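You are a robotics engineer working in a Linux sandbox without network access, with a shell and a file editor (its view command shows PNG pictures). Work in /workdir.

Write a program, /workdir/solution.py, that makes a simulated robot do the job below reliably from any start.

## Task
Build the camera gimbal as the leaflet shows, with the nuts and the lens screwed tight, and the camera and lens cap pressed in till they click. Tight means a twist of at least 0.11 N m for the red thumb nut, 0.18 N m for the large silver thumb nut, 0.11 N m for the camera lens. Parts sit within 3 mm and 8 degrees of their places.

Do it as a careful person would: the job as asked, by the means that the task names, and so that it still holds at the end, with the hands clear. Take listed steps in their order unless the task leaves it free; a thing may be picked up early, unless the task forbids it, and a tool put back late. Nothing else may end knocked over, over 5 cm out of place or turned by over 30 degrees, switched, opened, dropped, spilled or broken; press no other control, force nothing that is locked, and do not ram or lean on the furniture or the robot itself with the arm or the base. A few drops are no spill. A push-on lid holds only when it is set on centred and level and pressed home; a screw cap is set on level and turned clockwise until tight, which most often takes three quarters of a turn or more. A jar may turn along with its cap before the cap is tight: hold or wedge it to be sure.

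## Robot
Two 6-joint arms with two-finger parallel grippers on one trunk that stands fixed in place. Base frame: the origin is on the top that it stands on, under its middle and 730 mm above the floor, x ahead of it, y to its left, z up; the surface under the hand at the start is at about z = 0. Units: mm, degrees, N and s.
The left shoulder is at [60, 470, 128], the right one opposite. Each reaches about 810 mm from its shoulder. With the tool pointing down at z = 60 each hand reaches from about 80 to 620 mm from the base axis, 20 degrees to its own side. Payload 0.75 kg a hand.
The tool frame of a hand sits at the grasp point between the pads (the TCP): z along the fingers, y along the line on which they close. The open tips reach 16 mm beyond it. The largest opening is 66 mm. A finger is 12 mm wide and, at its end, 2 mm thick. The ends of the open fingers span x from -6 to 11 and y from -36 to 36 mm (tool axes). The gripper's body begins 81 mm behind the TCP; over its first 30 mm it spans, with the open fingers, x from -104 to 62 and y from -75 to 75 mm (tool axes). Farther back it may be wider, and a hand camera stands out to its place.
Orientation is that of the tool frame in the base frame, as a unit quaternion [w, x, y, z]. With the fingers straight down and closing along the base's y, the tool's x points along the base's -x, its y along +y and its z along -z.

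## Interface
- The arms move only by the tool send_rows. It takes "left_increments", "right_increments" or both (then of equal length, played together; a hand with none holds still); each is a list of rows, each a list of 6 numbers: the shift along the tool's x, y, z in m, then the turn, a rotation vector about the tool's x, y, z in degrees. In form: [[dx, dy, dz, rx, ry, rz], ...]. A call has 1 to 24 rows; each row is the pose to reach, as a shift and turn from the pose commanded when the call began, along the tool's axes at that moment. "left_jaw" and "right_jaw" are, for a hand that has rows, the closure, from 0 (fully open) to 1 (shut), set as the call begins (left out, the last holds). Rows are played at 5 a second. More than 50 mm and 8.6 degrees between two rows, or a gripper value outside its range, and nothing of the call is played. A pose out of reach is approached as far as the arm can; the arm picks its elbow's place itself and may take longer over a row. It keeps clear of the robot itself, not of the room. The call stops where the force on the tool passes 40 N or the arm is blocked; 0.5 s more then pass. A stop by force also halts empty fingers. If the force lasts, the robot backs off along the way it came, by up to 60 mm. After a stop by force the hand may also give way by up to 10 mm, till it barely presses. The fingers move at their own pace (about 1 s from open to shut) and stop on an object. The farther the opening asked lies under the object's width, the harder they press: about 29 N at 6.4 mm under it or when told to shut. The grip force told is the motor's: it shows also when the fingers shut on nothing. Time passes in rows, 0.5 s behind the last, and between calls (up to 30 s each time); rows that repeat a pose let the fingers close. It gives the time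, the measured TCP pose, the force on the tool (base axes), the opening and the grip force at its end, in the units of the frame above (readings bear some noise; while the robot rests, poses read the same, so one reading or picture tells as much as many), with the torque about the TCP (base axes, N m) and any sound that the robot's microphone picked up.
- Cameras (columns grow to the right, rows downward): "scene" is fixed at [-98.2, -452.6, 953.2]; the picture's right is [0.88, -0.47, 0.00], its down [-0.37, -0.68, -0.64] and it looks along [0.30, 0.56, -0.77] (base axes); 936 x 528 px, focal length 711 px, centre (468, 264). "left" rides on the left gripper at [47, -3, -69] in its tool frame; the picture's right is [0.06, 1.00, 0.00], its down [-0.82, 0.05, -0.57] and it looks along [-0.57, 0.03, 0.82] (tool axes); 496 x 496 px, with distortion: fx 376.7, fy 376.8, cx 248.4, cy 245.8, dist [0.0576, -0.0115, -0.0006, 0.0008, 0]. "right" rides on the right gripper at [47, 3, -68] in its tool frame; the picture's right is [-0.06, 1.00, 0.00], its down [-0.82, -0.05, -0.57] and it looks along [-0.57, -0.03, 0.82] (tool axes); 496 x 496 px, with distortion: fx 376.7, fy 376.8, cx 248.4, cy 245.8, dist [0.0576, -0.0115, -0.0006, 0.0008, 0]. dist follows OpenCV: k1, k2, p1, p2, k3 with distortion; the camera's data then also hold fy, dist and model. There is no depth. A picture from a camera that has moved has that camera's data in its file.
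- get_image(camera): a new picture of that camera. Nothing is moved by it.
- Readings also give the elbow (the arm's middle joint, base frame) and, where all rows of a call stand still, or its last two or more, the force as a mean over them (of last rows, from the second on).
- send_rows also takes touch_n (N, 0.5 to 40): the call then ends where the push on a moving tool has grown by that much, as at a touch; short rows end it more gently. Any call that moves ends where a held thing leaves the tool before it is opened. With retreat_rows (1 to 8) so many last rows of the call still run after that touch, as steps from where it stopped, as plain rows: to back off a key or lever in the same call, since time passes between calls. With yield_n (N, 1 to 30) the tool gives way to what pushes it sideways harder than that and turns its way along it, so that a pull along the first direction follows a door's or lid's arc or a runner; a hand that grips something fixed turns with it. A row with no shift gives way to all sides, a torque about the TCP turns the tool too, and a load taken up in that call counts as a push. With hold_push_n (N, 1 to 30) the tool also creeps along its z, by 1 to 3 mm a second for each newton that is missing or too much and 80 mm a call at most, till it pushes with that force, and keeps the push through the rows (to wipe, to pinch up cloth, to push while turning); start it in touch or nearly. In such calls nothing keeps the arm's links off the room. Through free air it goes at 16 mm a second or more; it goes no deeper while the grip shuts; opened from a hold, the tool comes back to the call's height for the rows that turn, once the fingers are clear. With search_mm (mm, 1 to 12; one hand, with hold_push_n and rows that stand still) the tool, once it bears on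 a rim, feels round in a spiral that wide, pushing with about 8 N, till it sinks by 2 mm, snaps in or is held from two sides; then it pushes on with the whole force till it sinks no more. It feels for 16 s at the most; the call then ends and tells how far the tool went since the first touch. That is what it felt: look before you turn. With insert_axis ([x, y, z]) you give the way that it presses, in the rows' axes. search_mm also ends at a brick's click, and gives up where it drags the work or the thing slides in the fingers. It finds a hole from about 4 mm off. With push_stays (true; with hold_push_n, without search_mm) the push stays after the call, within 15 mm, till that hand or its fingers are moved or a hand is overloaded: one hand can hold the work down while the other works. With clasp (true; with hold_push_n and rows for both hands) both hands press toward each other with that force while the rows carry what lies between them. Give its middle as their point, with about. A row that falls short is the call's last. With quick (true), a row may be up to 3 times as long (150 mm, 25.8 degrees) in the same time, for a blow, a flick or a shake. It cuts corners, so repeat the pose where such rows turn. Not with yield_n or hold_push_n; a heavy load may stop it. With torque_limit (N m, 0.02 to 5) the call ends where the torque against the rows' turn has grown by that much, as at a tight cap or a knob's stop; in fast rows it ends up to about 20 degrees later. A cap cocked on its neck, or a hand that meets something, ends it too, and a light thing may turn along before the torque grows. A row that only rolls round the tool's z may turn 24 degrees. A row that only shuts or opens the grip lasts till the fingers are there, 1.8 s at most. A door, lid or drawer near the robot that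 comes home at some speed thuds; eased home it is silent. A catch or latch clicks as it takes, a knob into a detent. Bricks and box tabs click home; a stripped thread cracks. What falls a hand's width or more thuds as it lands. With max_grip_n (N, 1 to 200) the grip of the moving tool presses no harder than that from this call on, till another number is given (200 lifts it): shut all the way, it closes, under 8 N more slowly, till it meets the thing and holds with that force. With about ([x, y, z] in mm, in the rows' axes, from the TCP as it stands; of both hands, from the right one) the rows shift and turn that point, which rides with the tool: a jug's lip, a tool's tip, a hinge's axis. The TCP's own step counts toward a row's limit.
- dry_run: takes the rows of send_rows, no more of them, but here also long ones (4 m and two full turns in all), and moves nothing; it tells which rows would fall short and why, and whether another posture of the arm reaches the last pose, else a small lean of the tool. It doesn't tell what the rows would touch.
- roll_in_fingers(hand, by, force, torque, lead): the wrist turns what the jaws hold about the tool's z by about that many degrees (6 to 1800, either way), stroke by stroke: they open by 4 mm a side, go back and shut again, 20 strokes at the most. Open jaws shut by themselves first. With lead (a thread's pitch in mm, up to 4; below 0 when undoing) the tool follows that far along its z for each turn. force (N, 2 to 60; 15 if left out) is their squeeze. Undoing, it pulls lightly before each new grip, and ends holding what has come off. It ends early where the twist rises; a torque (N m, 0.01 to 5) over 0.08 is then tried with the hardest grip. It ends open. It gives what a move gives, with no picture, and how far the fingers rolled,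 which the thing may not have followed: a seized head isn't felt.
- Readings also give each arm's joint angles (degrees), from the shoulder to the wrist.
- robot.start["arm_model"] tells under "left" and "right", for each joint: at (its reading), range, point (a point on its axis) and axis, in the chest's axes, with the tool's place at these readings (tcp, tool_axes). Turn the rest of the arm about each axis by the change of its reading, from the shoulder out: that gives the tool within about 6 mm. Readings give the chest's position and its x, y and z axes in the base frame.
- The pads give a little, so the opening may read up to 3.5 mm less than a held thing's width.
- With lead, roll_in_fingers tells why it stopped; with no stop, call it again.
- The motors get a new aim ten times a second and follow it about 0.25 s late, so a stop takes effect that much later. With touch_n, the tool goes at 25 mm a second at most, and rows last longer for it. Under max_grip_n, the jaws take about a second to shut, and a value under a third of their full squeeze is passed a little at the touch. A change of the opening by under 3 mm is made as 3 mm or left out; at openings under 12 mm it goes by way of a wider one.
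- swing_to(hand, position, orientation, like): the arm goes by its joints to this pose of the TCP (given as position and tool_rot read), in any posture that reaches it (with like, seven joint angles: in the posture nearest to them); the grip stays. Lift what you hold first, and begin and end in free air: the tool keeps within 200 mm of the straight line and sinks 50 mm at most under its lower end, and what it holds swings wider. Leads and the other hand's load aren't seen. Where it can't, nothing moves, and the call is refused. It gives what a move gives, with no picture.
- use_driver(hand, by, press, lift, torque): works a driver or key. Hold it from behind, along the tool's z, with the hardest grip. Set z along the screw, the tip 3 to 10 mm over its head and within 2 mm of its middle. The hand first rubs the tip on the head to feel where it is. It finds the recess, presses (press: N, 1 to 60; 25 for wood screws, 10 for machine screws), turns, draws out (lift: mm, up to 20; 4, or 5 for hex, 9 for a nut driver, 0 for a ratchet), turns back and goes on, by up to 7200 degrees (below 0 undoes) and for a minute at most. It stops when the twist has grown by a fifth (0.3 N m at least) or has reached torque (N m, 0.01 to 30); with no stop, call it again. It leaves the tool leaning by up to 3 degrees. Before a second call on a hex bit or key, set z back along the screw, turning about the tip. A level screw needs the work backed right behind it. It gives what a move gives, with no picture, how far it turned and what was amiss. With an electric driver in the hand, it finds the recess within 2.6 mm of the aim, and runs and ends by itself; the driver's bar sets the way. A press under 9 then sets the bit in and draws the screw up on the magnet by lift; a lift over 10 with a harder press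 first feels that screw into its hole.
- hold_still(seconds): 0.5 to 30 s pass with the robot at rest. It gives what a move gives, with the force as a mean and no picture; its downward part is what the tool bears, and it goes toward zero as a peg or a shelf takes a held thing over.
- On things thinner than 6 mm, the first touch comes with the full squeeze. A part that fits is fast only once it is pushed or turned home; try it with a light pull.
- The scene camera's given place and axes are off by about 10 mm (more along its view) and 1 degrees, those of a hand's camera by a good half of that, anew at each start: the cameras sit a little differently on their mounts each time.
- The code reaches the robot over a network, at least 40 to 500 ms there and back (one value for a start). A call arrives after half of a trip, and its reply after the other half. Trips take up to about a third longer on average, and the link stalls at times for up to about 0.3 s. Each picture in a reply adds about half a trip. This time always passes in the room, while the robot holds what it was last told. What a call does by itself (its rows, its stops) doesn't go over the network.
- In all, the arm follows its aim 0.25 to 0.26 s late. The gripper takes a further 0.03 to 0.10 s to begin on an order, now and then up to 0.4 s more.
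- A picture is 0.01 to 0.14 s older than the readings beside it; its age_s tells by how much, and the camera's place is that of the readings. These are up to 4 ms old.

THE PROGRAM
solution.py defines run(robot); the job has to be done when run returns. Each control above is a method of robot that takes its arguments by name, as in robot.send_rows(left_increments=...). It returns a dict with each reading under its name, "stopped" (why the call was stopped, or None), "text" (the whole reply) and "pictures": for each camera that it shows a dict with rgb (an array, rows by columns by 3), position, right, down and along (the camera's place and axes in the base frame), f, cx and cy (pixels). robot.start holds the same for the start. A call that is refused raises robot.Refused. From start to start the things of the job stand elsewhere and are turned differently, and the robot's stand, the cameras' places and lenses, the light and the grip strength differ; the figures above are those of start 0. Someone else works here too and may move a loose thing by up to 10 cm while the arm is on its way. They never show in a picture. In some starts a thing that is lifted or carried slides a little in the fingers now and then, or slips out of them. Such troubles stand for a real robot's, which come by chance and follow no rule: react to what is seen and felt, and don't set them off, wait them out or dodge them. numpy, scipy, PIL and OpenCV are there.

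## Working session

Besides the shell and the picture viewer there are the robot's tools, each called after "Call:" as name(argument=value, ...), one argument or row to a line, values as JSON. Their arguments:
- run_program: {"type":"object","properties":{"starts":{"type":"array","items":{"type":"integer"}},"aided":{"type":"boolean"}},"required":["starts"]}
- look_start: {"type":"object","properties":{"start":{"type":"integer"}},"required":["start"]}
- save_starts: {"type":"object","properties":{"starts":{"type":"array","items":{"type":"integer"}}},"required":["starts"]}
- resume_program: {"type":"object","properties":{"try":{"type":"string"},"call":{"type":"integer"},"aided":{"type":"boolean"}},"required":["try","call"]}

Start 0 reads:
clock: 0.0
left_position: [312.0, 486.4, 238.1]
left_tool_rot: [-0.003, 0.0, 1.0, 0.001]
left_force: [0.6, -0.6, 0.2]
left_moment: [0.02, 0.0, 0.02]
left_width: 66.1
left_grasp_force: 0.0
left_joint angles: [-3.6, -19.8, 0.0, 108.4, -0.1, 91.9, -3.7]
left_elbow: [14.0, 466.8, 430.0]
right_position: [395.7, -469.2, 204.8]
right_tool_rot: [-0.004, 0.0, 1.0, 0.001]
right_force: [-1.0, 0.1, 0.3]
right_moment: [-0.01, 0.0, 0.02]
right_width: 66.1
right_grasp_force: 0.1
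right_joint angles: [0.1, -3.9, 0.0, 99.1, 0.1, 85.4, 0.0]
right_elbow: [99.0, -470.1, 430.9]
chest position: [-0.2, -0.0, 127.9]
chest axes: [[1.0, 0.0, 0.0], [0.0, 1.0, 0.0], [0.0, 0.0, 1.0]]
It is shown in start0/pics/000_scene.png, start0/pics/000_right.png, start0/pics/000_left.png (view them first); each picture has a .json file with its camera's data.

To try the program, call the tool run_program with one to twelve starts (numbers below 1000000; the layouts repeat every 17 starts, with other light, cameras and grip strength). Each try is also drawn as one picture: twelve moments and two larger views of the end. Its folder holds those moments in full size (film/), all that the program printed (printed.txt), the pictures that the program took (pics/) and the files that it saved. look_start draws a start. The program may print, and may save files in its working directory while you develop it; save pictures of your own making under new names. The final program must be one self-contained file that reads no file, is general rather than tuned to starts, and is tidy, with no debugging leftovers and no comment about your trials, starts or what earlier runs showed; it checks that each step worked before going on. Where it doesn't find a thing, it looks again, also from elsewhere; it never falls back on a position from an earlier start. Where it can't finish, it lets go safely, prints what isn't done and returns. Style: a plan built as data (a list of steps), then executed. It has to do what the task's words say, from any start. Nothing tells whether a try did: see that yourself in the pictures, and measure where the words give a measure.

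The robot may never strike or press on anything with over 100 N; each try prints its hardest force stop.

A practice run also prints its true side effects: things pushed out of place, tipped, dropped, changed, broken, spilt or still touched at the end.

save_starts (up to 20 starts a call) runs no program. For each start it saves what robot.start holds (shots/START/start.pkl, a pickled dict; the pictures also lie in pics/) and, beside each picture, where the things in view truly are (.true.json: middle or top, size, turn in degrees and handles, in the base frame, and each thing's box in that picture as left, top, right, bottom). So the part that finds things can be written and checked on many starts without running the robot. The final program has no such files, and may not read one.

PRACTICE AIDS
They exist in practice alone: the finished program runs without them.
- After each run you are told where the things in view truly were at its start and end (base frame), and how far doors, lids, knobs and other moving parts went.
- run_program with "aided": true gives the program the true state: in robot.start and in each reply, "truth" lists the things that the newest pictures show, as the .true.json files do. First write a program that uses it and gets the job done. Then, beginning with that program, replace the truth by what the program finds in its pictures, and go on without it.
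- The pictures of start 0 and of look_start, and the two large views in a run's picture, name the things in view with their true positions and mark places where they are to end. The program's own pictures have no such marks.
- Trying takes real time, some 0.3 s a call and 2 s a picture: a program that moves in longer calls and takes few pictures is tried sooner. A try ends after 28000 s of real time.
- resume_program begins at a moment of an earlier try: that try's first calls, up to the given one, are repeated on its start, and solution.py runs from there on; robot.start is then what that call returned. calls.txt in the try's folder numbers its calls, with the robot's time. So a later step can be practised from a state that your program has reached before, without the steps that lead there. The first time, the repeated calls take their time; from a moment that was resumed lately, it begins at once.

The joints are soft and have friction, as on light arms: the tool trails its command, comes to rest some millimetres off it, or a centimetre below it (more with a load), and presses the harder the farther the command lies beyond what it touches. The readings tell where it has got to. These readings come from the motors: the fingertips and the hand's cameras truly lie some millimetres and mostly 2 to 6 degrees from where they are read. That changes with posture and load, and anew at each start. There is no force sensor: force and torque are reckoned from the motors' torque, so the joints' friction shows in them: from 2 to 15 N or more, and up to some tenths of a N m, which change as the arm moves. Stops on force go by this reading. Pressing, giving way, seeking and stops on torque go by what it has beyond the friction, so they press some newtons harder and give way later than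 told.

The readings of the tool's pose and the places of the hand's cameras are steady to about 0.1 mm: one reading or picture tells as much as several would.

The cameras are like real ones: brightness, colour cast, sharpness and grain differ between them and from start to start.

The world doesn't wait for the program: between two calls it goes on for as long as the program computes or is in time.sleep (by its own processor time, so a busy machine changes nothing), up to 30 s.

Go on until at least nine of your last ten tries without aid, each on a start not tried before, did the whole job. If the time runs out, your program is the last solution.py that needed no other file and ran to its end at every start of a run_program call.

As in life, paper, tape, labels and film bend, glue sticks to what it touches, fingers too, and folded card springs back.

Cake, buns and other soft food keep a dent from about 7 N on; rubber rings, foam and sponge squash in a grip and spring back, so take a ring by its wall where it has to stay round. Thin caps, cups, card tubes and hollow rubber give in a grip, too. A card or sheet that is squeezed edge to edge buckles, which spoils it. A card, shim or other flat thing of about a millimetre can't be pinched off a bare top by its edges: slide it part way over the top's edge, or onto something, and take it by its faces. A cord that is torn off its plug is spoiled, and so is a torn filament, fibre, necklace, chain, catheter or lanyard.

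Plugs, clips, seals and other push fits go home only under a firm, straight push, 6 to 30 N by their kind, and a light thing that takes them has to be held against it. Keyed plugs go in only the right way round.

```bash
cd /workdir; ls -laR . | head -50; cat start0/pics/*.json; nproc; free -g; python3 -c "import cv2, numpy, scipy; print(cv2.__version__, numpy.__version__, scipy.__version__)"
```

```text
.:
total 16
drwxr-xr-x  4 agent agent 4096 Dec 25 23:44 .
drwxr-xr-x 22 root  root  4096 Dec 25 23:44 ..
drwxr-xr-x  2 agent agent 4096 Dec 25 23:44 pics
drwxr-xr-x  3 agent agent 4096 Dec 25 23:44 start0

./pics:
total 8
drwxr-xr-x 2 agent agent 4096 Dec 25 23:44 .
drwxr-xr-x 4 agent agent 4096 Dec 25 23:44 ..

./start0:
total 12
drwxr-xr-x 3 agent agent 4096 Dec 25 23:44 .
drwxr-xr-x 4 agent agent 4096 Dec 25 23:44 ..
drwxr-xr-x 2 agent agent 4096 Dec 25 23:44 pics

./start0/pics:
total 1160
drwxr-xr-x 2 agent agent   4096 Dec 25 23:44 .
drwxr-xr-x 3 agent agent   4096 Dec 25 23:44 ..
-rw-r--r-- 1 agent agent    274 Jan  1  1970 000_left.json
-rw-r--r-- 1 agent agent 282585 Jan  1  1970 000_left.png
-rw-r--r-- 1 agent agent    274 Jan  1  1970 000_right.json
-rw-r--r-- 1 agent agent 237098 Jan  1  1970 000_right.png
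-rw-r--r-- 1 agent agent    195 Jan  1  1970 000_scene.json
-rw-r--r-- 1 agent agent 644362 Jan  1  1970 000_scene.png
{"position": [266.7, 483.4, 307.4], "right": [-0.0592, 0.9983, 0.0032], "down": [0.8218, 0.0469, 0.5679], "along": [0.5667, 0.0361, -0.8231], "f": 376.7, "cx": 248.4, "cy": 245.8, "fy": 376.8, "dist": [0.0576, -0.0115, -0.0006, 0.0008, 0], "model": "radial", "age_s": 0.042}{"position": [348.7, -465.9, 273.6], "right": [0.0605, 0.9981, 0.0026], "down": [0.8224, -0.0513, 0.5665], "along": [0.5657, -0.0321, -0.824], "f": 376.7, "cx": 248.4, "cy": 245.8, "fy": 376.8, "dist": [0.0576, -0.0115, -0.0006, 0.0008, 0], "model": "radial", "age_s": 0.02}{"position": [-98.2, -452.6, 953.2], "right": [0.8801, -0.4748, 0.0], "down": [-0.3653, -0.677, -0.6389], "along": [0.3034, 0.5623, -0.7693], "f": 710.9, "cx": 468.0, "cy": 264.0, "age_s": 0.048}2
               total        used        free      shared  buff/cache   available
Mem:               3           0           3           0           0           3
Swap:              0           0           0
4.12.0 2.3.5 1.16.1
```

View /workdir/start0/pics/000_scene.png

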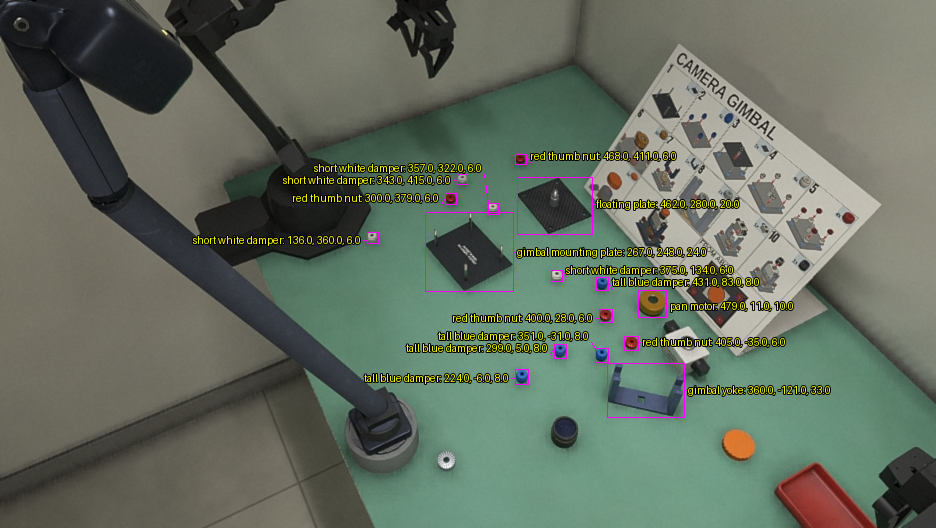

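View /workdir/start0/pics/000_right.png

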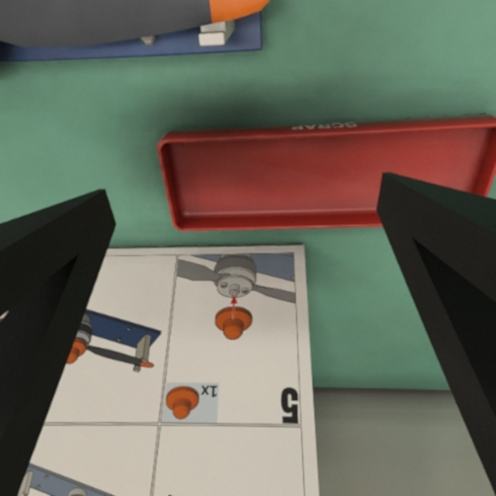

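View /workdir/start0/pics/000_left.png

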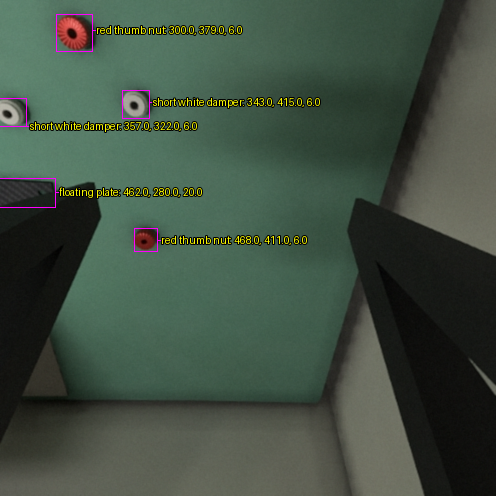

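Call:
save_starts(
  starts=[0,1,2,3,4,5,6,7,8,9,10,11,12,13,14,15,16],
)

```text
shots/0: start.pkl, pics/000_scene.true.json, pics/000_right.true.json, pics/000_left.true.json
shots/1: start.pkl, pics/000_scene.true.json, pics/000_right.true.json, pics/000_left.true.json
shots/2: start.pkl, pics/000_scene.true.json, pics/000_right.true.json, pics/000_left.true.json
shots/3: start.pkl, pics/000_scene.true.json, pics/000_right.true.json, pics/000_left.true.json
shots/4: start.pkl, pics/000_scene.true.json, pics/000_right.true.json, pics/000_left.true.json
shots/5: start.pkl, pics/000_scene.true.json, pics/000_right.true.json, pics/000_left.true.json
shots/6: start.pkl, pics/000_scene.true.json, pics/000_right.true.json, pics/000_left.true.json
shots/7: start.pkl, pics/000_scene.true.json, pics/000_right.true.json, pics/000_left.true.json
shots/8: start.pkl, pics/000_scene.true.json, pics/000_right.true.json, pics/000_left.true.json
shots/9: start.pkl, pics/000_scene.true.json, pics/000_right.true.json, pics/000_left.true.json
shots/10: start.pkl, pics/000_scene.true.json, pics/000_right.true.json, pics/000_left.true.json
shots/11: start.pkl, pics/000_scene.true.json, pics/000_right.true.json, pics/000_left.true.json
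shots/12: start.pkl, pics/000_scene.true.json, pics/000_right.true.json, pics/000_left.true.json
shots/13: start.pkl, pics/000_scene.true.json, pics/000_right.true.json, pics/000_left.true.json
shots/14: start.pkl, pics/000_scene.true.json, pics/000_right.true.json, pics/000_left.true.json
shots/15: start.pkl, pics/000_scene.true.json, pics/000_right.true.json, pics/000_left.true.json
shots/16: start.pkl, pics/000_scene.true.json, pics/000_right.true.json, pics/000_left.true.json
```

Call:
look_start(
  start=1,
)

```text
clock: 0.0
left_position: [360.0, 450.2, 304.5]
left_tool_rot: [-0.005, 0.001, 1.0, -0.001]
left_force: [-0.1, 0.2, -0.5]
left_moment: [0.02, 0.01, -0.02]
left_width: 66.0
left_grasp_force: 0.2
left_joint angles: [3.7, -9.1, 0.0, 85.5, 0.1, 104.2, 3.6]
left_elbow: [70.9, 469.0, 434.1]
right_position: [290.2, -3.3, 209.4]
right_tool_rot: [-0.003, 0.0, 1.0, -0.006]
right_force: [0.3, 0.7, -0.1]
right_moment: [-0.02, 0.01, -0.02]
right_width: 66.0
right_grasp_force: 0.0
right_joint angles: [63.8, 39.3, 0.0, 33.9, 0.0, 107.6, 63.7]
right_elbow: [164.1, -258.0, 321.9]
chest position: [-0.1, 0.0, 128.0]
chest axes: [[1.0, 0.0, 0.0], [0.0, 1.0, 0.0], [0.0, 0.0, 1.0]]
pictures: runs/002_start1/pics/000_scene.png, runs/002_start1/pics/000_right.png, runs/002_start1/pics/000_left.png
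```

```bash
cd /workdir; ls shots/0 shots/0/pics; cat shots/0/pics/000_scene.true.json; echo; cat shots/0/pics/000_right.true.json; echo; python3 -c "
import pickle
d=pickle.load(open('shots/0/start.pkl','rb'))
for k,v in d.items():
    if k=='pictures':
        for c,p in v.items(): print(c,{a:(b if a!='rgb' else b.shape) for a,b in p.items()})
    else: print(k,':',v)
"
```

```text
shots/0:
pics
start.pkl

shots/0/pics:
000_left.json
000_left.png
000_left.true.json
000_right.json
000_right.png
000_right.true.json
000_scene.json
000_scene.png
000_scene.true.json
{"time_s": 0.0, "things": [{"name": "gimbal mounting plate", "centre": [267.0, 248.0, 24.0], "size": [124.0, 100.0, 47.0], "yaw": 96.0, "tilt": 0, "foot_top_z": [0.0, 47.0], "box": [425, 212, 513, 291]}, {"name": "tall blue damper", "centre": [299.0, 5.0, 8.0], "size": [18.0, 18.0, 16.0], "yaw": 125.0, "tilt": 0, "foot_top_z": [0.0, 16.0], "box": [554, 344, 566, 358]}, {"name": "short white damper", "centre": [357.0, 322.0, 6.0], "size": [18.0, 18.0, 12.0], "yaw": 93.0, "tilt": 0, "foot_top_z": [0.0, 12.0], "box": [488, 203, 498, 214]}, {"name": "tall blue damper", "centre": [224.0, -6.0, 8.0], "size": [18.0, 18.0, 16.0], "yaw": -95.0, "tilt": 0, "foot_top_z": [0.0, 16.0], "box": [515, 369, 528, 384]}, {"name": "short white damper", "centre": [136.0, 360.0, 6.0], "size": [18.0, 18.0, 12.0], "yaw": -109.0, "tilt": 0, "foot_top_z": [0.0, 12.0], "box": [367, 232, 378, 243]}, {"name": "tall blue damper", "centre": [351.0, -31.0, 8.0], "size": [18.0, 18.0, 16.0], "yaw": 71.0, "tilt": 0, "foot_top_z": [0.0, 16.0], "box": [595, 348, 608, 362]}, {"name": "short white damper", "centre": [375.0, 134.0, 6.0], "size": [18.0, 18.0, 12.0], "yaw": 172.0, "tilt": 0, "foot_top_z": [0.0, 12.0], "box": [551, 270, 562, 281]}, {"name":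 "tall blue damper", "centre": [431.0, 83.0, 8.0], "size": [18.0, 18.0, 16.0], "yaw": 125.0, "tilt": 0, "foot_top_z": [0.0, 16.0], "box": [596, 277, 608, 290]}, {"name": "short white damper", "centre": [343.0, 415.0, 6.0], "size": [18.0, 18.0, 12.0], "yaw": 126.0, "tilt": 0, "foot_top_z": [0.0, 12.0], "box": [457, 174, 467, 184]}, {"name": "floating plate", "centre": [462.0, 280.0, 20.0], "size": [112.0, 92.0, 40.0], "yaw": -90.0, "tilt": 0, "foot_top_z": [0.0, 40.0], "box": [517, 177, 592, 234]}, {"name": "pan motor", "centre": [479.0, 11.0, 10.0], "size": [42.0, 41.0, 20.0], "yaw": -144.0, "tilt": 0, "foot_top_z": [0.0, 20.0], "box": [638, 290, 666, 317]}, {"name": "gimbal yoke", "centre": [360.0, -121.0, 33.0], "size": [96.0, 28.0, 66.0], "yaw": 138.0, "tilt": 0, "foot_top_z": [0.0, 66.0], "box": [607, 363, 684, 417]}, {"name": "red thumb nut", "centre": [300.0, 379.0, 6.0], "size": [20.0, 20.0, 12.0], "yaw": 64.0, "tilt": 0, "foot_top_z": [0.0, 12.0], "box": [445, 193, 456, 204]}, {"name": "red thumb nut", "centre": [400.0, 28.0, 6.0], "size": [20.0, 20.0, 12.0], "yaw": -59.0, "tilt": 0, "foot_top_z": [0.0, 12.0], "box": [599, 309, 612, 322]}, {"name": "red thumb nut", "centre": [405.0, -35.0, 6.0], "size": [20.0, 20.0, 12.0], "yaw": 101.0, "tilt": 0, "foot_top_z": [0.0, 12.0], "box": [624, 336, 638, 350]}, {"name": "red thumb nut", "centre": [468.0, 411.0, 6.0], "size": [20.0, 20.0, 12.0], "yaw": -3.0, "tilt": 0, "foot_top_z": [0.0, 12.0], "box": [515, 154, 526, 164]}]}
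{"time_s": 0.0, "things": [{"name": "gimbal mounting plate", "centre": [267.0, 248.0, 24.0], "size": [124.0, 100.0, 47.0], "yaw": 96.0, "tilt": 0, "foot_top_z": [0.0, 47.0]}, {"name": "tall blue damper", "centre": [299.0, 5.0, 8.0], "size": [18.0, 18.0, 16.0], "yaw": 125.0, "tilt": 0, "foot_top_z": [0.0, 16.0]}, {"name": "short white damper", "centre": [357.0, 322.0, 6.0], "size": [18.0, 18.0, 12.0], "yaw": 93.0, "tilt": 0, "foot_top_z": [0.0, 12.0]}, {"name": "tall blue damper", "centre": [224.0, -6.0, 8.0], "size": [18.0, 18.0, 16.0], "yaw": -95.0, "tilt": 0, "foot_top_z": [0.0, 16.0]}, {"name": "short white damper", "centre": [136.0, 360.0, 6.0], "size": [18.0, 18.0, 12.0], "yaw": -109.0, "tilt": 0, "foot_top_z": [0.0, 12.0]}, {"name": "tall blue damper", "centre": [351.0, -31.0, 8.0], "size": [18.0, 18.0, 16.0], "yaw": 71.0, "tilt": 0, "foot_top_z": [0.0, 16.0]}, {"name": "short white damper", "centre": [375.0, 134.0, 6.0], "size": [18.0, 18.0, 12.0], "yaw": 172.0, "tilt": 0, "foot_top_z": [0.0, 12.0]}, {"name": "tall blue damper", "centre": [431.0, 83.0, 8.0], "size": [18.0, 18.0, 16.0], "yaw": 125.0, "tilt": 0, "foot_top_z": [0.0, 16.0]}, {"name": "short white damper", "centre": [343.0, 415.0, 6.0], "size": [18.0, 18.0, 12.0], "yaw": 126.0, "tilt": 0, "foot_top_z": [0.0, 12.0]}, {"name": "floating plate", "centre": [462.0, 280.0, 20.0], "size": [112.0, 92.0, 40.0], "yaw": -90.0, "tilt": 0, "foot_top_z": [0.0, 40.0]}, {"name": "pan motor", "centre": [479.0, 11.0, 10.0], "size": [42.0, 41.0, 20.0], "yaw": -144.0, "tilt": 0, "foot_top_z": [0.0, 20.0]}, {"name": "gimbal yoke", "centre": [360.0, -121.0, 33.0], "size": [96.0, 28.0, 66.0], "yaw": 138.0, "tilt": 0, "foot_top_z": [0.0, 66.0]}, {"name": "red thumb nut", "centre": [300.0, 379.0, 6.0], "size": [20.0, 20.0, 12.0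], "yaw": 64.0, "tilt": 0, "foot_top_z": [0.0, 12.0]}, {"name": "red thumb nut", "centre": [400.0, 28.0, 6.0], "size": [20.0, 20.0, 12.0], "yaw": -59.0, "tilt": 0, "foot_top_z": [0.0, 12.0]}, {"name": "red thumb nut", "centre": [405.0, -35.0, 6.0], "size": [20.0, 20.0, 12.0], "yaw": 101.0, "tilt": 0, "foot_top_z": [0.0, 12.0]}, {"name": "red thumb nut", "centre": [468.0, 411.0, 6.0], "size": [20.0, 20.0, 12.0], "yaw": -3.0, "tilt": 0, "foot_top_z": [0.0, 12.0]}]}
stopped : None
text : clock: 0.0
left_position: [312.0, 486.4, 238.1]
left_tool_rot: [-0.003, 0.0, 1.0, 0.001]
left_force: [0.6, -0.6, 0.2]
left_moment: [0.02, 0.0, 0.02]
left_width: 66.1
left_grasp_force: 0.0
left_joint angles: [-3.6, -19.8, 0.0, 108.4, -0.1, 91.9, -3.7]
left_elbow: [14.0, 466.8, 430.0]
right_position: [395.7, -469.2, 204.8]
right_tool_rot: [-0.004, 0.0, 1.0, 0.001]
right_force: [-1.0, 0.1, 0.3]
right_moment: [-0.01, 0.0, 0.02]
right_width: 66.1
right_grasp_force: 0.1
right_joint angles: [0.1, -3.9, 0.0, 99.1, 0.1, 85.4, 0.0]
right_elbow: [99.0, -470.1, 430.9]
chest position: [-0.2, -0.0, 127.9]
chest axes: [[1.0, 0.0, 0.0], [0.0, 1.0, 0.0], [0.0, 0.0, 1.0]]
clock : 0.0
left_position : [312.0, 486.4, 238.1]
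left_tool_rot : [-0.003, 0.0, 1.0, 0.001]
left_force : [0.6, -0.6, 0.2]
left_moment : [0.02, 0.0, 0.02]
left_width : 66.1
left_grasp_force : 0.0
left_joint angles : [-3.6, -19.8, 0.0, 108.4, -0.1, 91.9, -3.7]
left_elbow : [14.0, 466.8, 430.0]
right_position : [395.7, -469.2, 204.8]
right_tool_rot : [-0.004, 0.0, 1.0, 0.001]
right_force : [-1.0, 0.1, 0.3]
right_moment : [-0.01, 0.0, 0.02]
right_width : 66.1
right_grasp_force : 0.1
right_joint angles : [0.1, -3.9, 0.0, 99.1, 0.1, 85.4, 0.0]
right_elbow : [99.0, -470.1, 430.9]
chest position : [-0.2, -0.0, 127.9]
chest axes : [[1.0, 0.0, 0.0], [0.0, 1.0, 0.0], [0.0, 0.0, 1.0]]
scene {'position': array([ -98.2, -452.6,  953.2]), 'right': array([ 0.8801, -0.4748,  0.    ]), 'down': array([-0.3653, -0.677 , -0.6389]), 'along': array([ 0.3034,  0.5623, -0.7693]), 'f': 710.9, 'cx': 468.0, 'cy': 264.0, 'age_s': 0.048, 'rgb': (528, 936, 3)}
right {'position': array([ 348.7, -465.9,  273.6]), 'right': array([0.0605, 0.9981, 0.0026]), 'down': array([ 0.8224, -0.0513,  0.5665]), 'along': array([ 0.5657, -0.0321, -0.824 ]), 'f': 376.7, 'cx': 248.4, 'cy': 245.8, 'fy': 376.8, 'dist': array([ 0.0576, -0.0115, -0.0006,  0.0008,  0.    ]), 'model': 'radial', 'age_s': 0.02, 'rgb': (496, 496, 3)}
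left {'position': array([266.7, 483.4, 307.4]), 'right': array([-0.0592,  0.9983,  0.0032]), 'down': array([0.8218, 0.0469, 0.5679]), 'along': array([ 0.5667,  0.0361, -0.8231]), 'f': 376.7, 'cx': 248.4, 'cy': 245.8, 'fy': 376.8, 'dist': array([ 0.0576, -0.0115, -0.0006,  0.0008,  0.    ]), 'model': 'radial', 'age_s': 0.042, 'rgb': (496, 496, 3)}
arm_model : {'left': {'at': [-3.62, -19.84, 0.0, 108.4, -0.12, 91.91, -3.65], 'range': [[-175.0, 175.0], [-104.0, 70.0], [0.0, 0.0], [2.0, 178.0], [-175.0, 175.0], [-105.0, 126.0], [-175.0, 175.0]], 'point': [[60.0, 470.0, -48.0], [60.0, 470.0, 0.0], [60.0, 470.0, 0.0], [14.3, 467.1, 302.4], [213.8, 479.7, 307.4], [313.6, 486.1, 310.0], [312.7, 486.2, 205.2]], 'axis': [[0.0, 0.0, -1.0], [-0.0632, 0.998, 0.0], [0.0, 0.0, 0.0], [-0.0632, 0.998, 0.0], [-0.9977, -0.0632, -0.025], [-0.0632, 0.998, 0.0022], [0.0085, -0.0016, 1.0]], 'slides': [False, False, False, False, False, False, False], 'tcp': [312.0, 486.4, 110.2], 'tool_axes': [[-1.0, -0.0004, 0.0077], [-0.0004, 1.0, 0.0016], [-0.0077, 0.0016, -1.0]]}, 'right': {'at': [0.07, -3.92, 0.0, 99.05, 0.12, 85.44, -0.01], 'range': [[-175.0, 175.0], [-104.0, 70.0], [0.0, 0.0], [2.0, 178.0], [-175.0, 175.0], [-105.0, 126.0], [-175.0, 175.0]], 'point': [[60.0, -470.0, -48.0], [60.0, -470.0, 0.0], [60.0, -470.0, 0.0], [98.9, -469.9, 303.4], [298.1, -469.7, 285.5], [397.7, -469.6, 276.6], [396.7, -469.3, 171.8]], 'axis': [[0.0, 0.0, 1.0], [-0.0013, 1.0, 0.0], [0.0, 0.0, 0.0], [-0.0013, 1.0, 0.0], [0.996, 0.0013, -0.0895], [-0.0011, 1.0, 0.0021], [-0.0099, 0.0021, -0.9999]], 'slides': [False, False, False, False, False, False, False], 'tcp': [395.8, -469.1, 76.8], 'tool_axes': [[-1.0, -0.0006, 0.0091], [-0.0005, 1.0, 0.0021], [-0.0091, 0.0021, -1.0]]}}
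```

View /workdir/runs/002_start1/pics/000_scene.png

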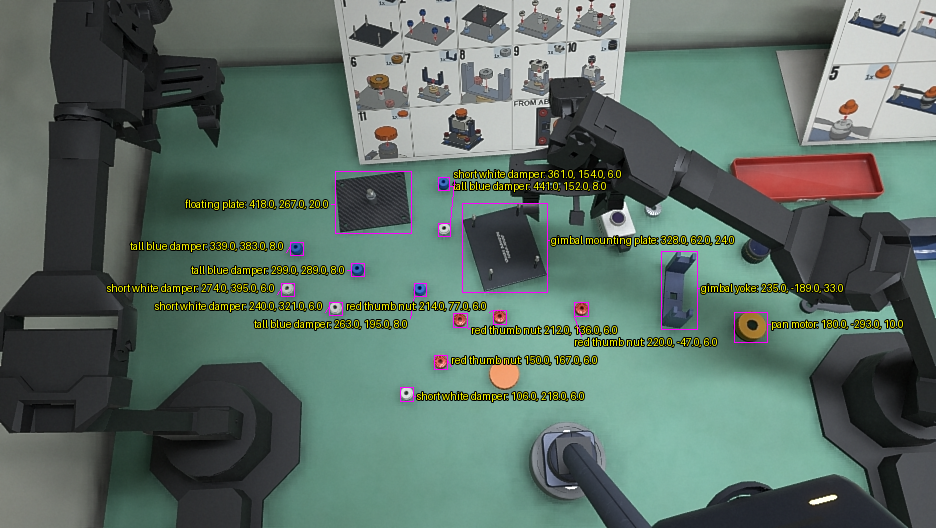

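```bash
cd /workdir; mkdir -p view; python3 -c "
import pickle, numpy as np, cv2, json
ims=[]
for s in range(17):
    d=pickle.load(open(f'shots/{s}/start.pkl','rb'))
    p=d['pictures']['scene']
    print(s,p['position'],p['along'],p['f'],p['rgb'].shape, d['left_position'],d['right_position'],d['left_tool_rot'],d['right_tool_rot'], d['chest position'])
    im=p['rgb'][:,:,::-1].copy()
    cv2.putText(im,str(s),(10,40),0,1.2,(0,255,255),2)
    ims.append(im)
ims.append(np.zeros_like(ims[0]))
for k in range(3):
    g=ims[k*6:k*6+6]
    cv2.imwrite(f'view/scenes{k}.png',np.vstack([np.hstack(g[i*2:i*2+2]) for i in range(3)]))
"
```

```text
0 [ -98.2 -452.6  953.2] [ 0.3034  0.5623 -0.7693] 710.9 (528, 936, 3) [312.0, 486.4, 238.1] [395.7, -469.2, 204.8] [-0.003, 0.0, 1.0, 0.001] [-0.004, 0.0, 1.0, 0.001] [-0.2, -0.0, 127.9]
1 [-89.8 142.4 988.3] [ 0.362  -0.0225 -0.9319] 699.7 (528, 936, 3) [360.0, 450.2, 304.5] [290.2, -3.3, 209.4] [-0.005, 0.001, 1.0, -0.001] [-0.003, 0.0, 1.0, -0.006] [-0.1, 0.0, 128.0]
2 [ -57.6  -19.3 1007.9] [ 0.3039  0.1207 -0.945 ] 697.5 (528, 936, 3) [281.1, 216.4, 313.1] [288.2, -31.4, 229.9] [-0.003, 0.0, 1.0, 0.003] [-0.003, -0.001, 1.0, -0.007] [-0.2, -0.1, 128.0]
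3 [  58.9 -104.9 1104. ] [ 0.1371  0.2127 -0.9675] 669.8 (528, 936, 3) [408.5, 316.0, 248.7] [353.0, -22.7, 207.6] [-0.006, 0.0, 1.0, 0.004] [-0.004, -0.001, 1.0, -0.005] [0.1, -0.0, 128.0]
4 [-333.  -495.6  658.8] [ 0.5718  0.5707 -0.5894] 651.1 (528, 936, 3) [320.8, 269.0, 272.5] [342.6, -89.0, 210.4] [-0.004, 0.0, 1.0, 0.003] [-0.003, -0.001, 1.0, -0.004] [-0.1, 0.0, 127.9]
5 [ -84.  -421.3  929.4] [ 0.347   0.4124 -0.8424] 716.7 (528, 936, 3) [313.6, 164.9, 246.6] [345.9, -76.9, 209.7] [-0.003, 0.0, 1.0, 0.005] [-0.004, -0.001, 1.0, -0.005] [0.1, -0.0, 128.0]
6 [  79.    41.6 1014.9] [ 0.2046 -0.0291 -0.9784] 654.6 (528, 936, 3) [328.9, 130.9, 209.4] [381.7, -171.4, 210.4] [-0.003, 0.0, 1.0, 0.005] [-0.004, -0.001, 1.0, -0.004] [-0.0, 0.0, 128.1]
7 [ -83.2 -231.5 1021.8] [ 0.2863  0.2971 -0.9109] 718.1 (528, 936, 3) [271.2, 228.8, 325.8] [289.5, -4.4, 209.4] [-0.003, 0.001, 1.0, 0.003] [-0.004, -0.001, 1.0, -0.006] [-0.0, 0.0, 128.1]
8 [  82.4  241.7 1069.1] [ 0.2211 -0.2708 -0.9369] 725.3 (528, 936, 3) [340.3, 96.9, 209.6] [325.9, -139.1, 210.9] [-0.004, 0.001, 1.0, 0.006] [-0.004, 0.0, 1.0, -0.004] [-0.0, -0.0, 128.0]
9 [-161.7 -381.6  968.7] [ 0.405   0.4622 -0.7889] 725.3 (528, 936, 3) [344.0, 457.0, 247.9] [396.1, -469.4, 204.6] [-0.004, 0.001, 1.0, 0.001] [-0.004, 0.001, 1.0, 0.001] [-0.1, -0.1, 127.9]
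10 [-84.9 314.2 984.5] [ 0.3125 -0.1611 -0.9362] 540.0 (528, 936, 3) [342.5, 417.8, 255.9] [288.2, -29.5, 231.7] [-0.004, 0.0, 1.0, 0.002] [-0.003, -0.001, 1.0, -0.006] [-0.0, 0.2, 128.1]
11 [ -47.3 -406.2  840.2] [ 0.3252  0.5136 -0.794 ] 624.1 (528, 936, 3) [368.6, 315.1, 286.0] [289.9, 5.3, 208.5] [-0.004, 0.0, 1.0, 0.002] [-0.004, -0.001, 1.0, -0.007] [-0.0, 0.1, 128.0]
12 [-143.1 -548.2  892.6] [ 0.3377  0.6137 -0.7137] 680.6 (528, 936, 3) [309.5, 355.8, 273.6] [395.9, -470.3, 204.8] [-0.003, 0.001, 1.0, 0.003] [-0.004, -0.002, 1.0, -0.001] [0.0, 0.0, 128.0]
13 [-223.1 -692.5  643.8] [ 0.6061  0.6327 -0.482 ] 725.3 (528, 936, 3) [278.3, 377.6, 278.1] [395.6, -469.4, 204.5] [-0.004, 0.001, 1.0, 0.001] [-0.005, 0.001, 1.0, 0.001] [-0.0, -0.0, 128.2]
14 [ 9.1100e+01 -6.0000e-01  1.0367e+03] [ 0.179   0.1366 -0.9743] 703.2 (528, 936, 3) [342.0, 286.2, 272.7] [351.4, -48.4, 209.4] [-0.004, 0.0, 1.0, 0.003] [-0.004, 0.0, 1.0, -0.006] [-0.1, 0.1, 128.4]
15 [ -56.8 -540.   908.9] [ 0.2592  0.6011 -0.756 ] 601.2 (528, 936, 3) [298.2, 440.2, 303.4] [396.0, -469.7, 204.0] [-0.003, 0.0, 1.0, 0.001] [-0.005, -0.003, 1.0, -0.001] [-0.1, -0.1, 128.1]
16 [ 81.5 309.5 964.2] [ 0.1676 -0.2999 -0.9391] 673.8 (528, 936, 3) [394.5, 368.3, 241.9] [349.1, -61.0, 209.2] [-0.004, 0.001, 1.0, 0.002] [-0.004, -0.001, 1.0, -0.006] [-0.0, -0.0, 128.1]
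```

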